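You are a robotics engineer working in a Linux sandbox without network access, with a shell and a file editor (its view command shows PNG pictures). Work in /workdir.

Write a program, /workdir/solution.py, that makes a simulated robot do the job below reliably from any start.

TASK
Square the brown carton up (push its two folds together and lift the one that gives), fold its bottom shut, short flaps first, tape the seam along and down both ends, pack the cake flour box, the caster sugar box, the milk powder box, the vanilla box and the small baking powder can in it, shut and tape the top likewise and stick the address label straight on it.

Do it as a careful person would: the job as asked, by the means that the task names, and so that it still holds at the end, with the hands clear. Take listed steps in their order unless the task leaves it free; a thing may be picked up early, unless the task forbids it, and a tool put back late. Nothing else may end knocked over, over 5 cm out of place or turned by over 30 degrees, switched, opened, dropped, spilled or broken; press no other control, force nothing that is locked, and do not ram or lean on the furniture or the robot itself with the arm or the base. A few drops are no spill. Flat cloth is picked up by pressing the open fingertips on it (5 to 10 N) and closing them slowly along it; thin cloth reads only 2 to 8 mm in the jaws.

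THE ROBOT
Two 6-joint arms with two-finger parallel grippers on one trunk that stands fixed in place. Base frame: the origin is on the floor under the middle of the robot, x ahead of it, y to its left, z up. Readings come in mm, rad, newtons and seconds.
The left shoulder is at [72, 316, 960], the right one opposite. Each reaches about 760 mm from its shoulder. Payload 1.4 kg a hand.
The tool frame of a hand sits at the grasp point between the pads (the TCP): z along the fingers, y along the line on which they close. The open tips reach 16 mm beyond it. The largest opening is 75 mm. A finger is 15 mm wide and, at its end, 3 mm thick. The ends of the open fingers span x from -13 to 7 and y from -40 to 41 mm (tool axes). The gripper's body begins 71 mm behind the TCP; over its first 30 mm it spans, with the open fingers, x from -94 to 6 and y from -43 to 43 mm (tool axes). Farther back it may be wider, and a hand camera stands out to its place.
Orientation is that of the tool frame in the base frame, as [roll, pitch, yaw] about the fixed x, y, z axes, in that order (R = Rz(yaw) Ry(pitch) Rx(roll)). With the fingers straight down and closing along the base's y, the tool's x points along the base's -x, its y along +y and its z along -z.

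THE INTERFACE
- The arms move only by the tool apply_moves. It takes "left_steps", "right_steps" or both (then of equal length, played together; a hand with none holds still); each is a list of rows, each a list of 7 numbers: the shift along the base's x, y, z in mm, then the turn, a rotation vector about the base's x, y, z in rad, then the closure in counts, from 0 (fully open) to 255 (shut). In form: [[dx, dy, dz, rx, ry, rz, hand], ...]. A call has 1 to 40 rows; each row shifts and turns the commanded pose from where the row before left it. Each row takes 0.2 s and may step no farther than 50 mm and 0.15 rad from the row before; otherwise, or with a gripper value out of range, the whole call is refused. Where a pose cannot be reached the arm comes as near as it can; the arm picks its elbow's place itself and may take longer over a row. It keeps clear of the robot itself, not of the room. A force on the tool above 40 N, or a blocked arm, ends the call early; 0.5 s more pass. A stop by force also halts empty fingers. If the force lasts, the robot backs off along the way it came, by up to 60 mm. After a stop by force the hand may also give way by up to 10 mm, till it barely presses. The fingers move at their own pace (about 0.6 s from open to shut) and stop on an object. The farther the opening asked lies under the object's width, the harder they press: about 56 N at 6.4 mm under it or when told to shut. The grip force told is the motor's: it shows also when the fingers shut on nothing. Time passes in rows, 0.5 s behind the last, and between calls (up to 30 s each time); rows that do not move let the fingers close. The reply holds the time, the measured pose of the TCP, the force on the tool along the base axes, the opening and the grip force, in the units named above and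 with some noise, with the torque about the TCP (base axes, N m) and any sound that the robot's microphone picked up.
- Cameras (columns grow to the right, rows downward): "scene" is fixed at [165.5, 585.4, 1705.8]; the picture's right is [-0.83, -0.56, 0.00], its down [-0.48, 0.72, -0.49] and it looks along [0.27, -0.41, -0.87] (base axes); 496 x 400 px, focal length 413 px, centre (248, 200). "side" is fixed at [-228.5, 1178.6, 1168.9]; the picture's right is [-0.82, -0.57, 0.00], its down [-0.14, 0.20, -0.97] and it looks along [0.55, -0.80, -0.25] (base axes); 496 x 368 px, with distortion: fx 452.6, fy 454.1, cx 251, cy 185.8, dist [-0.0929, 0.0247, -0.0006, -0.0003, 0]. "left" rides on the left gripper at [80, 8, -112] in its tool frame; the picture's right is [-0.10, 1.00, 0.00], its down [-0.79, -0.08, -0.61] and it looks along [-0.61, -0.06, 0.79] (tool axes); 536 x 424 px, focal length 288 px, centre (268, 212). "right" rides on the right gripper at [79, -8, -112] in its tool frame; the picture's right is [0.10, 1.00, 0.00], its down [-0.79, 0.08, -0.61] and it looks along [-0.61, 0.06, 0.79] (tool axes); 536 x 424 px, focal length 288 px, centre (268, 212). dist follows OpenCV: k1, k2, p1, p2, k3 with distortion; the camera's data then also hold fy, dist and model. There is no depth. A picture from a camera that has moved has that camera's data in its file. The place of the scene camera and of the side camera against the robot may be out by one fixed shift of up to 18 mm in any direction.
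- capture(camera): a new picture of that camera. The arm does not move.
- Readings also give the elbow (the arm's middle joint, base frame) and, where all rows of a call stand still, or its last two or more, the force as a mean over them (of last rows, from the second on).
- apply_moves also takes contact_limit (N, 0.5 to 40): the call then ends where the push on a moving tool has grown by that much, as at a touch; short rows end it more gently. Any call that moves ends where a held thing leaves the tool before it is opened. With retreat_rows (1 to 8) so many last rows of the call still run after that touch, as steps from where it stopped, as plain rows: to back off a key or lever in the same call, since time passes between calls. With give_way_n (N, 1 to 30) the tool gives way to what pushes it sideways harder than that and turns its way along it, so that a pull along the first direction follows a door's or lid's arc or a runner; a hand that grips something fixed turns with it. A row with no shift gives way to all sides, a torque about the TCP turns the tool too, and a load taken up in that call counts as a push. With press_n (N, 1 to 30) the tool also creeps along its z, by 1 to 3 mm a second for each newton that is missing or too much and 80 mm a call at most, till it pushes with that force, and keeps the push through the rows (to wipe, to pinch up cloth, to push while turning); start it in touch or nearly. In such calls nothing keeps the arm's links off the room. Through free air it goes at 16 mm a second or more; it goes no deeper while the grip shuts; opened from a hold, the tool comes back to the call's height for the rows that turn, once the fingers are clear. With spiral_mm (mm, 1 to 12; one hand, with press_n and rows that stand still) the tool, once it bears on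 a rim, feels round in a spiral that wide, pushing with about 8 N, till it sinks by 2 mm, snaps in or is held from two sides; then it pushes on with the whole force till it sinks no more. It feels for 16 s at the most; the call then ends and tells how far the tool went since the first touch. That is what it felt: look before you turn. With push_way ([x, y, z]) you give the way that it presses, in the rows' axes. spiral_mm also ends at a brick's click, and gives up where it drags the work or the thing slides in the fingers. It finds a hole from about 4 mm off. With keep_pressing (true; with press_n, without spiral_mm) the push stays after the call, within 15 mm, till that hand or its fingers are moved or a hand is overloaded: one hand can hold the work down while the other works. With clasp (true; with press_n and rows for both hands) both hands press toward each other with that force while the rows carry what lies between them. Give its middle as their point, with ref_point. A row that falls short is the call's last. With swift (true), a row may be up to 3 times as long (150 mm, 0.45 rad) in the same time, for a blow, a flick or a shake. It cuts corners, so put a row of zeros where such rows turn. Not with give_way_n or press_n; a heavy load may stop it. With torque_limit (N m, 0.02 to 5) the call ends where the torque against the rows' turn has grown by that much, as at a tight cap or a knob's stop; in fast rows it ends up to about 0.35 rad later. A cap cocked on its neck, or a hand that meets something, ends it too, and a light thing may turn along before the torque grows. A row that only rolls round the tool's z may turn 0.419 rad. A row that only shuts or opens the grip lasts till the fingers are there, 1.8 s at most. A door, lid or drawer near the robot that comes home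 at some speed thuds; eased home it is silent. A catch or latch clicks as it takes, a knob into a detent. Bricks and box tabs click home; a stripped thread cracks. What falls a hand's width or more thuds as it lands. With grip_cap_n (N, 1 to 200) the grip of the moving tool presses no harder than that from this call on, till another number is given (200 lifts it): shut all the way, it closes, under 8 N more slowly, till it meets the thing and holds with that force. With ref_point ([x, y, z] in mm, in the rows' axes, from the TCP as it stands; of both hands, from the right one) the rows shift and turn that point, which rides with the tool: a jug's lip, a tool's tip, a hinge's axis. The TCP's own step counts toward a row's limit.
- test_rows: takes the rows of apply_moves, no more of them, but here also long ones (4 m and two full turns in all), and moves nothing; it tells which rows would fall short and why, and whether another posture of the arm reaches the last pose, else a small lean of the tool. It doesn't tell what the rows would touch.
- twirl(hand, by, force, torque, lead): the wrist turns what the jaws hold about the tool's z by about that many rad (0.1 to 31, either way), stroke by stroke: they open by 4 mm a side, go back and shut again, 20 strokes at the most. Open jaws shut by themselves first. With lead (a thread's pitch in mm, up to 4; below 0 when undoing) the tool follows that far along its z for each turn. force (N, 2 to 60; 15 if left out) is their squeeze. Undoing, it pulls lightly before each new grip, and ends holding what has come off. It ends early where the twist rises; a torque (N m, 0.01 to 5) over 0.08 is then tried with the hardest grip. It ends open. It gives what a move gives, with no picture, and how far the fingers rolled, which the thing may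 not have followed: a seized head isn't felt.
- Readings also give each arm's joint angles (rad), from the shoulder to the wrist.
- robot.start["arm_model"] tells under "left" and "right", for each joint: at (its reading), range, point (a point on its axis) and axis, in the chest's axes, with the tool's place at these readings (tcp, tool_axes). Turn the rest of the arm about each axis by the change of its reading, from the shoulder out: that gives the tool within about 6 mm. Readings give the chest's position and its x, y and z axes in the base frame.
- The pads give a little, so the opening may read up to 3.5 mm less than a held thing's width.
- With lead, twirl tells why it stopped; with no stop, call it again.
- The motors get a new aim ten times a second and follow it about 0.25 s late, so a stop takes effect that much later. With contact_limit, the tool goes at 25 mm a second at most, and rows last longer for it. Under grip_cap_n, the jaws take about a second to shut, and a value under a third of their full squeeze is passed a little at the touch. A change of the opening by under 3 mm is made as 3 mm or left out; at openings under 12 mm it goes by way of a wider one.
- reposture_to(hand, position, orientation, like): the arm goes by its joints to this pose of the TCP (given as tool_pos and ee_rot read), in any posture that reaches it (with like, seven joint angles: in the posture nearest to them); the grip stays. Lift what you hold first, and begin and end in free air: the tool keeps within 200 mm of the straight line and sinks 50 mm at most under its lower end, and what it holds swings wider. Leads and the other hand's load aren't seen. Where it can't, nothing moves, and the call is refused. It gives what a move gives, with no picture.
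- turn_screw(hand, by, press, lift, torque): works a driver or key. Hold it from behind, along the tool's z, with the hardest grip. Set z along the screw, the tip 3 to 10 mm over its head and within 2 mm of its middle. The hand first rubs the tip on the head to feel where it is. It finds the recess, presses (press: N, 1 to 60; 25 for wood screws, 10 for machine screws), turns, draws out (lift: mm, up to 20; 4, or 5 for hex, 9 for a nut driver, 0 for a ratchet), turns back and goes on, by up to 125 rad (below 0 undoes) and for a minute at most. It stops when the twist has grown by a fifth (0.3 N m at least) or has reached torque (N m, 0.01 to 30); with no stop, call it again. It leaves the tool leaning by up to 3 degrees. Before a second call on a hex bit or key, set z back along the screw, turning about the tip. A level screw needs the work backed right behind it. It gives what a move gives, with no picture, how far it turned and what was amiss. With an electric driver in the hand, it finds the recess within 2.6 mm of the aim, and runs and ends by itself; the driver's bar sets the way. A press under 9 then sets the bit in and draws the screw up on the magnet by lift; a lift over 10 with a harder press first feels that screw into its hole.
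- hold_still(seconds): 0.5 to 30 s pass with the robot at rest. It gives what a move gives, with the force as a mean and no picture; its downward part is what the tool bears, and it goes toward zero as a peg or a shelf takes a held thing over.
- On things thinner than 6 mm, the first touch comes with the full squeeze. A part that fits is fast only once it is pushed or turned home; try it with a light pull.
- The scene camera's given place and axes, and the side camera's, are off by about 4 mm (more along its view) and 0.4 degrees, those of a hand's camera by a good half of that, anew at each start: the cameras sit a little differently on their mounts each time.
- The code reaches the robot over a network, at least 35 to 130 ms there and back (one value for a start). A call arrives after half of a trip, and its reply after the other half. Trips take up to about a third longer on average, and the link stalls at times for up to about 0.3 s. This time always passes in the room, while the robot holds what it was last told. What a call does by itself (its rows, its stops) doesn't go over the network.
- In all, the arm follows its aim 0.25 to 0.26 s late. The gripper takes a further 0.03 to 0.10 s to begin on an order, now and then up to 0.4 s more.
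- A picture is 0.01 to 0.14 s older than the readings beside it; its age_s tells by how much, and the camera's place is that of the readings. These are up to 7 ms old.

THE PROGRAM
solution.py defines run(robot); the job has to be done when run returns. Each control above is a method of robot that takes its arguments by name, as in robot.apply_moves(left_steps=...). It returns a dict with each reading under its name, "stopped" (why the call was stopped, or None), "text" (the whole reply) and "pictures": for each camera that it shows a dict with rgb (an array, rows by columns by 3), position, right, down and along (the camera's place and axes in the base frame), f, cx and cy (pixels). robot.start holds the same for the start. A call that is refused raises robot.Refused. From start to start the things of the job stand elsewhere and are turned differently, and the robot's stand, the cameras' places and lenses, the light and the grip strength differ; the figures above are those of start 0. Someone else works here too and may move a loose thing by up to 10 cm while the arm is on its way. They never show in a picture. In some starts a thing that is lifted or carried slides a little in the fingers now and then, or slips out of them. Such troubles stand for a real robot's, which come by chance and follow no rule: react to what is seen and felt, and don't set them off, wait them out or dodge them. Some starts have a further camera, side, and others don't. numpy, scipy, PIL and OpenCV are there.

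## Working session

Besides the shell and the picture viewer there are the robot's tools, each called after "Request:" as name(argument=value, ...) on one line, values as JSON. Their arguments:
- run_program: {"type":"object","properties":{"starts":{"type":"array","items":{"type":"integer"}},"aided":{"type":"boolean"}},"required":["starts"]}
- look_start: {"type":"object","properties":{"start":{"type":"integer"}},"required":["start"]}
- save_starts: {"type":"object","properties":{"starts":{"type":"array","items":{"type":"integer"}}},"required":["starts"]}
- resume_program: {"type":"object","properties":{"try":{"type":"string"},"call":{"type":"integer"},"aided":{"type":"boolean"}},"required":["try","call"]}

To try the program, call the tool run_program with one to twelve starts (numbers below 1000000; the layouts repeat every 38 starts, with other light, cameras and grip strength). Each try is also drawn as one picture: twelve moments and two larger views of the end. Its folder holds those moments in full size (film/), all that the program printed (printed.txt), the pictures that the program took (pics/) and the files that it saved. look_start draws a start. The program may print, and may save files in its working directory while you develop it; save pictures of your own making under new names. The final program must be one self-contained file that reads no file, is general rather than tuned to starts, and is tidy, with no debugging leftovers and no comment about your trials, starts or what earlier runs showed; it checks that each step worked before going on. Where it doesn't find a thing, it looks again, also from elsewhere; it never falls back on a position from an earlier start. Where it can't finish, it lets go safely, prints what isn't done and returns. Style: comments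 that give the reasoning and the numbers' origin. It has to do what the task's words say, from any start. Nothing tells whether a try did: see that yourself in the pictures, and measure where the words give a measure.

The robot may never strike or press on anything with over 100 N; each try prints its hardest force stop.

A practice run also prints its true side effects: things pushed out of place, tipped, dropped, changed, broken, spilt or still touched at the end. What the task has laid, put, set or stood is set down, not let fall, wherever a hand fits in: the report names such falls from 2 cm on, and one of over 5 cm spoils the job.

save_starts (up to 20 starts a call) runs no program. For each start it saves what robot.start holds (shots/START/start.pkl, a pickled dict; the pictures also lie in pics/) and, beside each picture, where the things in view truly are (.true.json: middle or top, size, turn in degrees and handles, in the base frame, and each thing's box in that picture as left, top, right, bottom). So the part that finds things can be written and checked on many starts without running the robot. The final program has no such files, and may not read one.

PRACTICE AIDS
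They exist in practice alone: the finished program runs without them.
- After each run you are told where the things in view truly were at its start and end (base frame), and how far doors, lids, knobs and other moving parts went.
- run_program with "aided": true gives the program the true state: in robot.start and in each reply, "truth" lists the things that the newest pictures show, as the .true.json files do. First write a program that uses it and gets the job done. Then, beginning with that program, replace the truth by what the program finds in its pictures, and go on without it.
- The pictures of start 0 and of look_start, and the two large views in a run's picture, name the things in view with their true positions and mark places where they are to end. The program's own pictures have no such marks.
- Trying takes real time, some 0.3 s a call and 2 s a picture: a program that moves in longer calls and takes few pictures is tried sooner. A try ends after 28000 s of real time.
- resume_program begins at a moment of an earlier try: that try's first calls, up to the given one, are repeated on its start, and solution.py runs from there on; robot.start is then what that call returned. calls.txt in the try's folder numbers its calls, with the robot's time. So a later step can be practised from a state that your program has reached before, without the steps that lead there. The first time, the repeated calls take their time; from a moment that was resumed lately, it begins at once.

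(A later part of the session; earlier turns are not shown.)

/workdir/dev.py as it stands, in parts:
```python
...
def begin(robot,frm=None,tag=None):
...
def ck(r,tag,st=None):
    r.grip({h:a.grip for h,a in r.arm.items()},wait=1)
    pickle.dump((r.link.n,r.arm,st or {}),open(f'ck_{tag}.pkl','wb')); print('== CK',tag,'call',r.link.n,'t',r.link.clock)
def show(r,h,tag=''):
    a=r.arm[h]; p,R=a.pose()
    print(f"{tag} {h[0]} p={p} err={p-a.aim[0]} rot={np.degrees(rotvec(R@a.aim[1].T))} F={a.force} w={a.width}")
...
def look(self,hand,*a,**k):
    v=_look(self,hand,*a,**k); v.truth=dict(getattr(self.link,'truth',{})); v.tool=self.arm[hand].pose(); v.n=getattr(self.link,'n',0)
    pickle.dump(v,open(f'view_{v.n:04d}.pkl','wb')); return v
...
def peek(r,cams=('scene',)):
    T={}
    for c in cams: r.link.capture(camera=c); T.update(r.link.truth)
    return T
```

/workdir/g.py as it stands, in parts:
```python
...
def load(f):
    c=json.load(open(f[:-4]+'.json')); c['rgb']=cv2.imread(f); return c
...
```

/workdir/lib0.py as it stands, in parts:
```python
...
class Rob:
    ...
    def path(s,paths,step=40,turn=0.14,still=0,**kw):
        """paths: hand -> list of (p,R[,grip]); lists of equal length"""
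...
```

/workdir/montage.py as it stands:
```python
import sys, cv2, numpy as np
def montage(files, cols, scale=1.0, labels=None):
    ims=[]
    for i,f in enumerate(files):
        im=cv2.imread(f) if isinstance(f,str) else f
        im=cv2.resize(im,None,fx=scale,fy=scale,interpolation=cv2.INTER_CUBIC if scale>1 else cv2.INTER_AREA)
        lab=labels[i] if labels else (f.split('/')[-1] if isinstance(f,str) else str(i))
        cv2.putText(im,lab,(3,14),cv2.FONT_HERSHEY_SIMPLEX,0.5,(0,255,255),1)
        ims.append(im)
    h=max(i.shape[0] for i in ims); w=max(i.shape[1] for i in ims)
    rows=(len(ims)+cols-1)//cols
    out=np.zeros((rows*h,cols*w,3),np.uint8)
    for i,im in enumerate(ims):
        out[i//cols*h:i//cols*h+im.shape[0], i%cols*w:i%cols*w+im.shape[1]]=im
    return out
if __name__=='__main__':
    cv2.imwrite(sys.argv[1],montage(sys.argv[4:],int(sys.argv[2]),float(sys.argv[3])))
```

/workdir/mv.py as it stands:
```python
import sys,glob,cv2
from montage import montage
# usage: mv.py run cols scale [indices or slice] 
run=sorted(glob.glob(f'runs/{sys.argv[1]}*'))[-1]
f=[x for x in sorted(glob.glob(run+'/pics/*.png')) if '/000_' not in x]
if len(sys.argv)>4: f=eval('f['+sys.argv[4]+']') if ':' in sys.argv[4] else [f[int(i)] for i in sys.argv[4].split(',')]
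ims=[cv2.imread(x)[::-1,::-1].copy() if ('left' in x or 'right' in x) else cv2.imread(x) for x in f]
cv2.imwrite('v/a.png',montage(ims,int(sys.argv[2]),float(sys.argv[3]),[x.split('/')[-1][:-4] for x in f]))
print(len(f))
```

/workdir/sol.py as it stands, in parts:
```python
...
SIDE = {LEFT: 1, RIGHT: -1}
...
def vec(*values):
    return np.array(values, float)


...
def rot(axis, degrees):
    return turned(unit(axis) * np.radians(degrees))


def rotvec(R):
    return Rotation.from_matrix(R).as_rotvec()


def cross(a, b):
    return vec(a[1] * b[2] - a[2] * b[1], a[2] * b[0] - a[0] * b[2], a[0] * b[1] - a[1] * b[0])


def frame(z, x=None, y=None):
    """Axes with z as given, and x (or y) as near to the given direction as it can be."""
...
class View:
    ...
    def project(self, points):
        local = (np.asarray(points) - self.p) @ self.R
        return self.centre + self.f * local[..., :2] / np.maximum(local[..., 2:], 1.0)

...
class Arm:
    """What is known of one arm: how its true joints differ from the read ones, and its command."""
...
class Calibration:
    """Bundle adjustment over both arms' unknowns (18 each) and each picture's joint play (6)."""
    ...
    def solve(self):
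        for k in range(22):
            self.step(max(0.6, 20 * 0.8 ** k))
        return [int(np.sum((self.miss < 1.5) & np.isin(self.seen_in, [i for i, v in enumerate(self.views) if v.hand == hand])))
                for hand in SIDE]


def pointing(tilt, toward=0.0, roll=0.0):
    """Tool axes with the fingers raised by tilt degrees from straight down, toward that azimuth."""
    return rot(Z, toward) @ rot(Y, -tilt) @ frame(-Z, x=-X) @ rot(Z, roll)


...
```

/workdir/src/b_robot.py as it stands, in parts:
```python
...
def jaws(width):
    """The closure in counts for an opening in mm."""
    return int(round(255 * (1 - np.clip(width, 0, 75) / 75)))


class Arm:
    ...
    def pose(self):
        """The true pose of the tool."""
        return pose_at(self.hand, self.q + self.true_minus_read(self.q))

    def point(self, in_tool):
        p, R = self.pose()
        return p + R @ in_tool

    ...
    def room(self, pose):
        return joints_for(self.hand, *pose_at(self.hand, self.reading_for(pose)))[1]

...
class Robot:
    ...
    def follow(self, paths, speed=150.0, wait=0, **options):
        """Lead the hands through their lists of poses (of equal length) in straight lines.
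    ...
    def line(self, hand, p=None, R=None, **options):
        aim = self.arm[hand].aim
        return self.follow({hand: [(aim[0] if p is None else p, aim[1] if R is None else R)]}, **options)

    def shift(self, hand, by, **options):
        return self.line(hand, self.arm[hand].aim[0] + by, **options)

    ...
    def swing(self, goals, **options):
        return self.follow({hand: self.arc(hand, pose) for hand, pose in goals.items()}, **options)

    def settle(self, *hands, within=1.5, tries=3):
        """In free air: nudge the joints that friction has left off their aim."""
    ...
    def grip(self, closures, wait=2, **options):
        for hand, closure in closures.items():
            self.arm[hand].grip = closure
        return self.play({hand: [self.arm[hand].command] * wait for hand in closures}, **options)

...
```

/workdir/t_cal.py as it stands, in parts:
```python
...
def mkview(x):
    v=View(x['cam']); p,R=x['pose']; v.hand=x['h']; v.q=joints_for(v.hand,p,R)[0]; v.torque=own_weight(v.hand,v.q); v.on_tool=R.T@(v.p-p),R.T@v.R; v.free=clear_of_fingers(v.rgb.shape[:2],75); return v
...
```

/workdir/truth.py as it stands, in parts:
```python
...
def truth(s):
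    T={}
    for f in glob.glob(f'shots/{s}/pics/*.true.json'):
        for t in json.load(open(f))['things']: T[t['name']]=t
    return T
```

```bash
cd /workdir
cat >> ex.py <<'E'

def gun_truth(r,cams=('scene','right')):
    g=peek(r,cams)['red tape gun']; return vec(*g['centre']),rot(Z,g['yaw'])
def grasp_pose(G,flip,beta=0,ga=-72):
    o,Rg=G; a,b,c=Rg.T
    return o+Rg@vec(ga,-17,0),frame(-c*np.cos(np.radians(beta))+a*np.sin(np.radians(beta)),y=-b if flip else b)
def take(r,P,w=50):
    r.arm[RIGHT].grip=jaws(w)
    r.swing({RIGHT:(P[0]+90*Z,P[1])},speed=220); r.line(RIGHT,P[0]+30*Z,wait=1); r.settle(RIGHT,tries=2)
    r.line(RIGHT,P[0],speed=80,wait=1); r.grip({RIGHT:SHUT},wait=5); show(r,RIGHT,'gripped')
def pivot(G,deg):
    o,Rg=G; c=o+Rg@vec(34,7.5,0); Q=rot(Z,deg); return c+Q@(o-c),Q@Rg
def regrasp(r):
    G=gun_truth(r); take(r,grasp_pose(G,0,10))
    turn=next(d for d in range(-30,-90,-2) if r.arm[RIGHT].room(grasp_pose(pivot(G,d),1))>.1); print('turn',turn)
    r.follow({RIGHT:[grasp_pose(pivot(G,d),0,10) for d in np.linspace(0,turn,8)[1:]]},speed=100,wait=1); show(r,RIGHT,'pivoted')
    r.grip({RIGHT:jaws(50)}); r.shift(RIGHT,90*Z)
    G2=gun_truth(r); print(G2[0],pivot(G,turn)[0],np.degrees(rotvec(G2[1])))
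    P=grasp_pose(G2,1); take(r,P)
    p,R=r.arm[RIGHT].pose(); G2=gun_truth(r,('scene',))
    return R.T@(G2[0]-p),R.T@G2[1]
E
cat > solution.py <<'E'
import sys; sys.path.insert(0,'/workdir')
from ex import *
def run(robot):
    r,st=begin(robot,'009','cal')
    r.swing({LEFT:(vec(300,330,1020),pointing(30,-30,0))})
    hold=st['hold']=regrasp(r); print(hold)
    A=r.arm[RIGHT]
    A.load=(4.0,hold[0]+hold[1]@vec(30,0,0))
    r.shift(RIGHT,120*Z,speed=80,wait=2); show(r,RIGHT,'lifted')
    W=[]
    for d in (Z,-Z,X,-X,Y,-Y):
        r.shift(RIGHT,25*d,speed=60,wait=3); W.append(np.r_[A.force,A.twist*100])
    print(np.array(W),np.mean(W,0),A.pose()[1])
    print(peek(r)['red tape gun'],A.point(hold[0]))
    def tool(roller,az,psi):
        t=rot(Z,az)@X; a=-Z*np.cos(np.radians(psi))-t*np.sin(np.radians(psi)); b=-t*np.cos(np.radians(psi))+Z*np.sin(np.radians(psi))
        Rg=np.column_stack([a,b,cross(a,b)]); R=Rg@hold[1].T
        return roller-Rg@vec(141,-50,0)-R@hold[0],R
    r.shift(RIGHT,120*Z); r.swing({RIGHT:tool(vec(420,-90,850),105,20)},speed=150,wait=2); show(r,RIGHT,'upright')
    W=[]
    for d in (Z,-Z,X,-X,Y,-Y):
        r.shift(RIGHT,25*d,speed=60,wait=3); W.append(np.r_[A.force,A.twist*100]); show(r,RIGHT)
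    print(np.array(W),np.mean(W,0),A.pose()[1])
    print(peek(r)['red tape gun'],A.point(hold[0]))
    r.swing({LEFT:(vec(380,150,900),pointing(55,-85,0))},wait=1); r.look(LEFT)
    ck(r,'gun',st)
E
```

```text
(no output)
```

Request:
resume_program(try="009_start36", call=25, aided=true)

```text
start 36: the program ran to its end; ended at 105 s after 40 calls; force stops 0; side effects: kit gun is still touched; picture: runs/021_start36/film.png
truly, at the start (base frame, mm): brown carton middle [423.0, 95.0, 742.0], turned -88.0 degrees; cake flour box middle [457.0, 333.0, 764.0], turned -170.0 degrees; brown carton inside top [379.0, 94.0, 818.0], turned -88.0 degrees; caster sugar box middle [442.0, 417.0, 761.0], turned -170.0 degrees; milk powder box middle [472.0, 500.0, 759.0], turned -170.0 degrees; vanilla box middle [455.0, 566.0, 758.0], turned -170.0 degrees; small baking powder can middle [365.0, 514.0, 764.0], turned -170.0 degrees; address label middle [393.0, -417.0, 823.0], turned -88.0 degrees; brown carton back bottom flap middle [338.0, -57.0, 751.0], turned to 0.0 degrees (shut 90.0, open 0.0); brown carton front bottom flap middle [334.0, 92.0, 742.0], turned to 0.0 degrees (shut 90.0, open 0.0); brown carton left bottom flap middle [337.0, 128.0, 748.0], turned to 0.0 degrees (shut 90.0, open 0.0); brown carton back wall middle [427.0, -55.0, 751.0], turned to 178.0 degrees (shut 90.0, open 0.0); brown carton left wall middle [422.0, 130.0, 748.0], turned to 2.0 degrees (shut 90.0, open 0.0); brown carton back top flap middle [516.0, -53.0, 751.0], turned to 0.0 degrees (shut 90.0, open 0.0); brown carton front top flap middle [512.0, 97.0, 742.0], turned to 0.0 degrees (shut 90.0, open 0.0); brown carton left top flap middle [507.0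, 132.0, 748.0], turned to 0.0 degrees (shut 90.0, open 0.0)
truly, at the end (base frame, mm): brown carton middle [423.0, 95.0, 742.0], turned -89.0 degrees; cake flour box middle [457.0, 333.0, 764.0], turned -170.0 degrees; brown carton inside top [379.0, 94.0, 818.0], turned -89.0 degrees; caster sugar box middle [442.0, 417.0, 761.0], turned -170.0 degrees; milk powder box middle [472.0, 500.0, 759.0], turned -170.0 degrees; vanilla box middle [455.0, 566.0, 758.0], turned -170.0 degrees; small baking powder can middle [365.0, 514.0, 764.0], turned -170.0 degrees; address label middle [393.0, -417.0, 823.0], turned -88.0 degrees; red tape gun middle [430.0, -58.0, 991.0], turned -74.0 degrees; brown carton left wall middle [422.0, 130.0, 748.0], turned to 2.0 degrees (shut 90.0, open 0.0); brown carton left bottom flap middle [337.0, 128.0, 748.0], turned to 0.0 degrees (shut 90.0, open 0.0); brown carton front bottom flap middle [334.0, 93.0, 742.0], turned to 0.0 degrees (shut 90.0, open 0.0); brown carton left top flap middle [507.0, 132.0, 748.0], turned to 0.0 degrees (shut 90.0, open 0.0); brown carton front top flap middle [512.0, 97.0, 742.0], turned to 0.0 degrees (shut 90.0, open 0.0); brown carton back wall middle [427.0, -55.0, 751.0], turned to 178.0 degrees (shut 90.0, open 0.0); brown carton back bottom flap middle [338.0, -57.0, 751.0], turned to 0.0 degrees (shut 90.0, open 0.0)
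truly, parts that move: brown carton back bottom flap turns from 90 (shut) to 0 (open) degrees: 0 at the start, 0 to 0 on the way, 0 at the end; brown carton front bottom flap turns from 90 (shut) to 0 (open) degrees: 0 at the start, 0 to 0 on the way, 0 at the end; brown carton left bottom flap turns from 90 (shut) to 0 (open) degrees: 0 at the start, 0 to 0 on the way, 0 at the end; brown carton back wall turns from 90 (shut) to 0 (open) degrees: 178 at the start, 178 to 178 on the way, 178 at the end; brown carton left wall turns from 90 (shut) to 0 (open) degrees: 2 at the start, 2 to 2 on the way, 2 at the end; brown carton back top flap turns from 90 (shut) to 0 (open) degrees: 0 at the start, 0 to 0 on the way, 0 at the end; brown carton front top flap turns from 90 (shut) to 0 (open) degrees: 0 at the start, 0 to 0 on the way, 0 at the end; brown carton left top flap turns from 90 (shut) to 0 (open) degrees: 0 at the start, 0 to 0 on the way, 0 at the end
```

```bash
cd /workdir; d=$(ls -d runs/* | tail -1); cat $d/log.txt; python3 mv.py ${d#runs/} 2 1.0 -2:
```

```text
gripped r p=[ 408.7 -290.5  778.4] err=[ 3.  -3.   1.4] rot=[-0.4 -0.9 -0.2] F=[0.3 0.2 3.8] w=21.9
turn -48
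pivoted r p=[ 417.6 -202.5  779. ] err=[-1.9 -2.4  2. ] rot=[-0.7  0.1  0.6] F=[-3.5 -1.8  0.5] w=21.9
[ 485. -219.  777.] [ 481.7 -240.1  777. ] [  0.   0. -45.]
gripped r p=[ 419.6 -182.9  776.8] err=[-2.5 -2.8 -0.2] rot=[0.2 0.4 0.1] F=[-0.7  0.4  4.2] w=21.9
(array([ 69. , -36.2,  -0.8]), array([[ 1., -0., -0.],
       [-0., -1.,  0.],
       [-0., -0., -1.]]))
lifted r p=[ 424.3 -180.7  892.4] err=[ 2.2 -0.6 -4.6] rot=[0.2 0.3 0.2] F=[-0.1 -0.6 -6.4] w=21.9
[[ 0.  -0.2 -6.7 22.  26.   1. ]
 [ 0.4  0.1 -2.2 17.  34.   0. ]
 [-5.  -1.6 -5.1 19.  25.  -1. ]
 [ 5.2  1.7 -3.6 17.  32.   5. ]
 [-4.4 -2.7 -5.2 24.  21.   6. ]
 [ 4.8  2.5 -3.4 17.  34.  -4. ]] [ 0.2 -0.  -4.4 19.3 28.7  1.2] [[ 0.7 -0.7 -0. ]
 [-0.7 -0.7  0. ]
 [-0.  -0.  -1. ]]
{'name': 'red tape gun', 'centre': [497.0, -198.0, 891.0], 'size': [307.0, 125.0, 58.0], 'yaw': -44.0, 'tilt': 1, 'foot_top_z': [860.0, 922.0], 'handles': [[417.0, -146.0, 890.0]]} [ 499.  -200.5  893.7]
upright r p=[ 406.7  -33.7 1044.6] err=[ 1.5  0.2 -8.4] rot=[-2.   1.   0.1] F=[ 3.2  3.1 -3.8] w=21.9
 r p=[ 407.1  -34.6 1071.9] err=[ 1.9 -0.7 -6.1] rot=[-1.4  0.7 -0.3] F=[ 0.9 -0.4 -7.2] w=21.9
 r p=[ 406.5  -33.6 1047.1] err=[ 1.3  0.4 -5.9] rot=[-1.5  1.  -0.3] F=[ 0.7 -0.2 -1.5] w=21.9
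 r p=[ 430.2  -34.3 1046.3] err=[ 0.  -0.4 -6.7] rot=[-1.3  0.9  0.1] F=[-3.5 -2.9 -4.3] w=21.9
 r p=[ 406.9  -33.1 1046.1] err=[ 1.7  0.8 -6.9] rot=[-1.5  1.1  0.1] F=[ 3.5  3.4 -4.1] w=21.9
 r p=[ 404.   -10.7 1048.4] err=[-1.2 -1.8 -4.6] rot=[-1.1  0.8  0. ] F=[-2.2 -4.1 -4.6] w=21.9
 r p=[ 406.6  -34.  1044.6] err=[ 1.4 -0.1 -8.4] rot=[-1.7  1.2  0.3] F=[ 2.4  3.5 -3.9] w=21.9
[[ 0.9 -0.4 -7.2 22.  -1.   8. ]
 [ 0.7 -0.2 -1.5  5.  11.   8. ]
 [-3.5 -2.9 -4.3 11.  10.  -5. ]
 [ 3.5  3.4 -4.1 14.   5.   6. ]
 [-2.2 -4.1 -4.6 14.   8.   9. ]
 [ 2.4  3.5 -3.9 14.   9.  -3. ]] [ 0.3 -0.1 -4.3 13.3  7.   3.8] [[ 0.1 -0.3  1. ]
 [-0.3  0.9  0.3]
 [-0.9 -0.3 -0. ]]
{'name': 'red tape gun', 'centre': [431.0, -58.0, 991.0], 'size': [307.0, 125.0, 58.0], 'yaw': -74.0, 'tilt': 89, 'foot_top_z': [825.0, 1157.0], 'handles': [[417.0, -11.0, 1072.0]]} [420.3 -90.4 992.5]
== CK gun call 65 t 104.8
2
```

View /workdir/v/a.png

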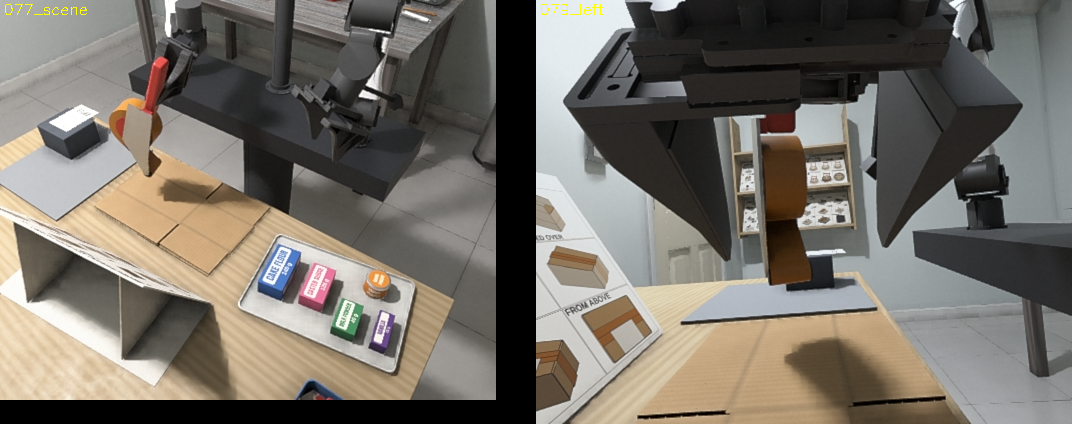

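```bash
cd /workdir
cat > t4.py <<'E'
from dev import *
import json,truth,itertools
n,arms,st=pickle.load(open('runs/009_start36/ck_cal.pkl','rb')); c=st['cal']; T=truth.truth(36)
def box(t):
    o=vec(*t['centre']); R=rot(Z,t['yaw']); return np.array([o+R@(vec(*k)*t['size'])/2 for k in itertools.product((-1,1),repeat=3)])
ims=[]
for i in (2,3,6,7,11,13):
    v=c.views[i]; im=cv2.resize(v.rgb[:,:,::-1],None,fx=1.5,fy=1.5,interpolation=cv2.INTER_CUBIC)
    for nme in ('cake flour box','caster sugar box','milk powder box','address label','brown carton'):
        uv=(v.project(box(T[nme]))+.5)*1.5-.5
        for a in range(8):
            for b in range(a):
                if bin(a^b).count('1')==1: cv2.line(im,tuple(np.int32(uv[a]*16).tolist()),tuple(np.int32(uv[b]*16).tolist()),(0,255,0),1,cv2.LINE_AA,4)
    ims.append(im[:380][::-1,::-1])
cv2.imwrite('v/a.png',np.vstack([np.hstack(ims[k:k+2]) for k in (0,2,4)]))
for h,a in arms.items(): print(h,np.degrees(a.offset),np.degrees(a.give)*10,a.mount)
z=c.points[:,2]; m=np.abs(z-740)<15; print(np.histogram(z[m],np.arange(725,756,2))[0])
E
python3 t4.py
```

```text
left [ 0.5  0.3 -0.3  2.8 -1.1 -1.1] [0.4 0.4 0.4 3.8 8.9 5. ] [-2.3  1.4  3.2 -0.  -0.  -0. ]
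right [-0.4  0.4  0.   4.4  2.2 -1.8] [0.4 0.5 0.4 3.8 6.5 5. ] [-0.8 -0.3  1.7  0.   0.  -0. ]
[ 1  3  2 13 11 13  7 13 10  9 15 13 31 24  9]
```

View /workdir/v/a.png

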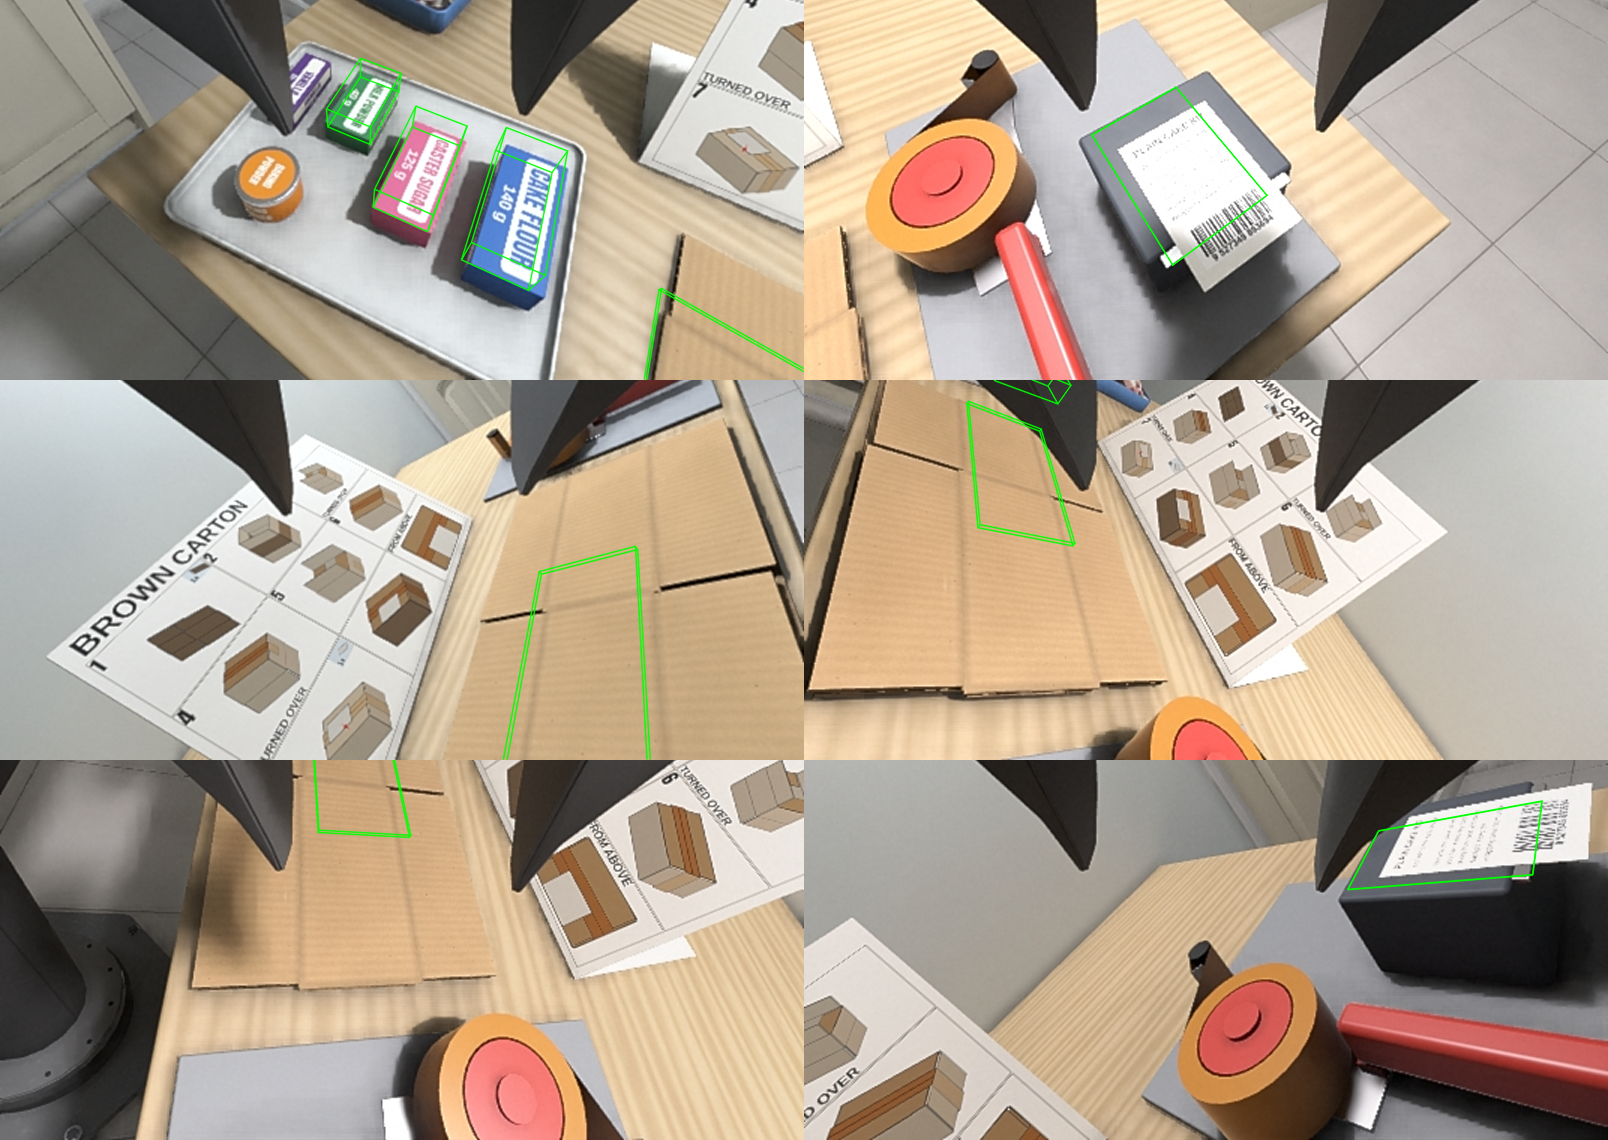

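```bash
cd /workdir; cat t_cal.py; python3 - <<'E'
import pickle
P=pickle.load(open('shots/36/start.pkl','rb'))
for c in ('left','right','scene'): print(c,{k:v for k,v in P['pictures'][c].items() if k!='rgb'})
print(P['arm_model']['right'])
E
```

```text
from sol import *
import pickle,time,sys
np.set_printoptions(precision=2,suppress=True,linewidth=170)
st=pickle.load(open('shots/0/start.pkl','rb'))
def mkview(x):
    v=View(x['cam']); p,R=x['pose']; v.hand=x['h']; v.q=joints_for(v.hand,p,R)[0]; v.torque=own_weight(v.hand,v.q); v.on_tool=R.T@(v.p-p),R.T@v.R; v.free=clear_of_fingers(v.rgb.shape[:2],75); return v
if __name__=='__main__':
  for run in ('008_start36','008_start3'):
    D=pickle.load(open(f'runs/{run}/data.pkl','rb'))[1:]; ref=None
    for idx in [list(range(0,90,2))]+[list(range(k,k+8))+list(range(45+k,53+k)) for k in (0,8,16,24,32)]:
        arms={h:Arm(h,st) for h in SIDE}; t=time.time()
        c=Calibration(arms,[mkview(D[i]) for i in idx]); n=c.solve()
        tips=[]
        for h in SIDE:
            a=arms[h]; a.q=joints_for(h,vec(430,100*SIDE[h],800),frame(-Z+0.4*X,x=-X))[0]; tips.append(a.pose()[0])
        if ref is None: ref=np.r_[tips[0],tips[1]]; print(ref,[ (np.degrees(a.give),a.mount[:3]) for a in arms.values()],np.degrees(np.sqrt(np.diag(c.covariance)))[:6])
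        print(n,'%.1fs'%(time.time()-t),np.degrees(arms[LEFT].offset),np.degrees(arms[RIGHT].offset),np.r_[tips[0],tips[1]]-ref)
left {'position': array([  87.1,  540.7, 1113.5]), 'right': array([0.0887, 0.996 , 0.0129]), 'down': array([ 0.7894, -0.0781,  0.6088]), 'along': array([ 0.6074, -0.0439, -0.7932]), 'f': 287.5, 'cx': 268.0, 'cy': 212.0, 'age_s': 0.102}
right {'position': array([ 187.7,   31. , 1077.2]), 'right': array([-0.1168,  0.9932,  0.0042]), 'down': array([0.7825, 0.0894, 0.6163]), 'along': array([ 0.6116,  0.0753, -0.7876]), 'f': 287.5, 'cx': 268.0, 'cy': 212.0, 'age_s': 0.101}
scene {'position': array([ 929.9,  595.1, 1521. ]), 'right': array([-0.5864,  0.81  ,  0.    ]), 'down': array([ 0.5737,  0.4153, -0.706 ]), 'along': array([-0.5719, -0.414 , -0.7082]), 'f': 424.7, 'cx': 248.0, 'cy': 200.0, 'age_s': 0.093}
{'at': [0.93707, 0.61889, 0.0, 1.07198, 1.44391, 1.5708, 0.91804], 'range': [[-2.58309, 3.01942], [-1.53589, 2.05949], [0.0, 0.0], [0.03491, 3.05433], [-1.53589, 1.53589], [0.03491, 3.10669], [-2.05949, 2.05949]], 'point': [[60.0, -300.0, -40.9], [71.8, -283.9, 0.0], [71.8, -283.9, 0.0], [162.5, -160.4, 215.0], [310.8, 41.4, 245.2], [334.5, 73.6, 171.5], [311.2, 42.0, 135.9]], 'axis': [[0.0, 0.0, 1.0], [-0.8059, 0.5921, 0.0], [0.0, 0.0, 0.0], [-0.8059, 0.5921, 0.0], [-0.8059, 0.5921, 0.0], [-0.5921, -0.8058, -0.0067], [0.0039, 0.0054, -1.0]], 'slides': [False, False, False, False, False, False, False], 'tcp': [267.8, 41.8, 4.7], 'tool_axes': [[-0.9998, -0.0191, -0.004], [-0.0191, 0.9998, 0.0053], [0.0039, 0.0054, -1.0]]}
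```

```bash
cd /workdir; cat > t5.py <<'E'
from t_cal import *
import itertools,truth
T=truth.truth(36)
D=pickle.load(open('runs/008_start36/data.pkl','rb'))[1:]
n,arms0,s0=pickle.load(open('runs/009_start36/ck_cal.pkl','rb')); c0=s0['cal']
arms={h:Arm(h,st) for h in SIDE}
c=Calibration(arms,[mkview(D[i]) for i in range(0,90,2)]+c0.views); print(c.solve(),len(c.points),np.median(c.miss))
for h,a in arms.items(): print(h,np.degrees(a.offset),np.degrees(a.give),a.mount[:3],np.degrees(a.mount[3:]))
print(np.degrees(c.values[36:].reshape(-1,6)[-16:]))
z=c.points[:,2]; m=np.abs(z-740)<15; print(np.histogram(z[m],np.arange(725,756,2))[0])
pickle.dump(c,open('big36.pkl','wb'))
def box(t):
    o=vec(*t['centre']); R=rot(Z,t['yaw']); return np.array([o+R@(vec(*k)*t['size'])/2 for k in itertools.product((-1,1),repeat=3)])
ims=[]
for i in (2,3):
    v=c0.views[i]; im=cv2.resize(v.rgb[:,:,::-1],None,fx=1.3,fy=1.3,interpolation=cv2.INTER_CUBIC)
    for nme in ('cake flour box','caster sugar box','milk powder box','address label','brown carton'):
        uv=(v.project(box(T[nme]))+.5)*1.3-.5
        for a in range(8):
            for b in range(a):
                if bin(a^b).count('1')==1: cv2.line(im,tuple(np.int32(uv[a]*16).tolist()),tuple(np.int32(uv[b]*16).tolist()),(0,255,0),1,cv2.LINE_AA,4)
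    ims.append(im[:330][::-1,::-1])
cv2.imwrite('v/a.png',np.hstack(ims))
E
time python3 t5.py
```

```text
[2812, 1971] 1532 0.25381840205563644
left [ 0.27  0.44 -0.1   2.77 -0.93 -1.16] [0.04 0.06 0.04 0.46 1.22 0.52] [-3.13  0.53  2.38] [-0.1   0.03 -0.02]
right [ 0.2   0.77  0.18  4.3   2.29 -1.29] [0.04 0.06 0.05 0.47 0.73 0.52] [-1.81 -1.19  3.37] [ 0.08  0.05 -0.03]
[[-0.18 -0.04 -0.01  0.03  0.37 -0.07]
 [-0.08 -0.02 -0.02 -0.09  0.05  0.01]
 [-0.2  -0.1  -0.02  0.1   0.26 -0.09]
 [-0.33 -0.05 -0.    0.26 -0.13  0.33]
 [ 0.14 -0.01 -0.02 -0.2   0.02  0.28]
 [-0.11 -0.   -0.07 -0.18 -0.09 -0.03]
 [-0.04 -0.06 -0.01  0.13 -0.15  0.08]
 [-0.05 -0.03  0.05  0.06  0.02 -0.16]
 [-0.13  0.02 -0.03 -0.   -0.19  0.01]
 [-0.05 -0.02  0.01  0.11 -0.02  0.01]
 [ 0.16  0.02  0.   -0.01 -0.33  0.11]
 [ 0.2   0.01 -0.01  0.02 -0.04  0.12]
 [ 0.15  0.03  0.09 -0.06 -0.07 -0.12]
 [ 0.1  -0.05 -0.06 -0.12 -0.09 -0.16]
 [ 0.05 -0.07 -0.03  0.03  0.12 -0.06]
 [ 0.06  0.01 -0.01 -0.2   0.02  0.02]]
[15 30 43 50 53 45 38 41 50 37 64 39 29 13 19]
real	2m7.408s
user	2m15.320s
sys	0m0.800s
```

View /workdir/v/a.png

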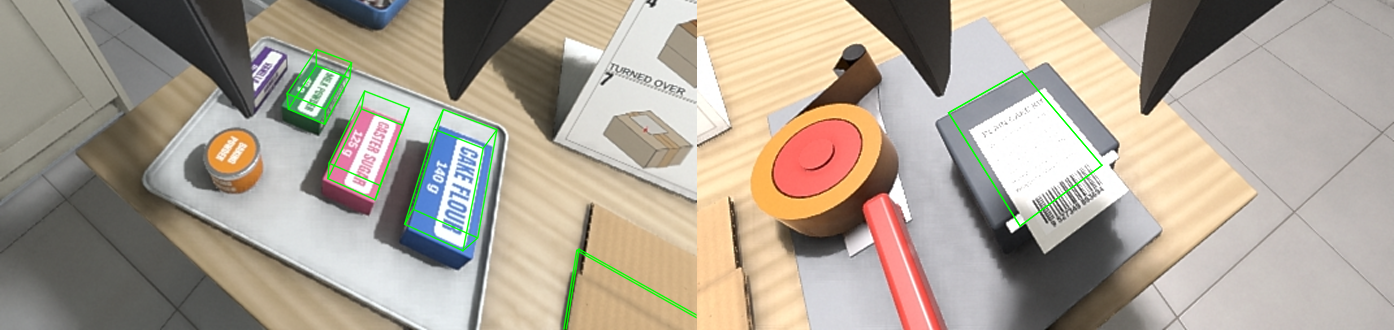

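```bash
cd /workdir && ls
```

```text
__pycache__
ba.py
ba_008_start3.pkl
ba_008_start36.pkl
big36.pkl
boxfit.py
build.py
dev.py
ex.py
g.py
gshape.py
kfit.py
kin.py
lib0.py
montage.py
mv.py
pics
rect.py
runs
shots
sid.py
sid2.pkl
sid2.py
sol.py
solution.py
src
start0
t1.py
t2.py
t3.py
t4.py
t5.py
t_cal.py
truth.py
v
```

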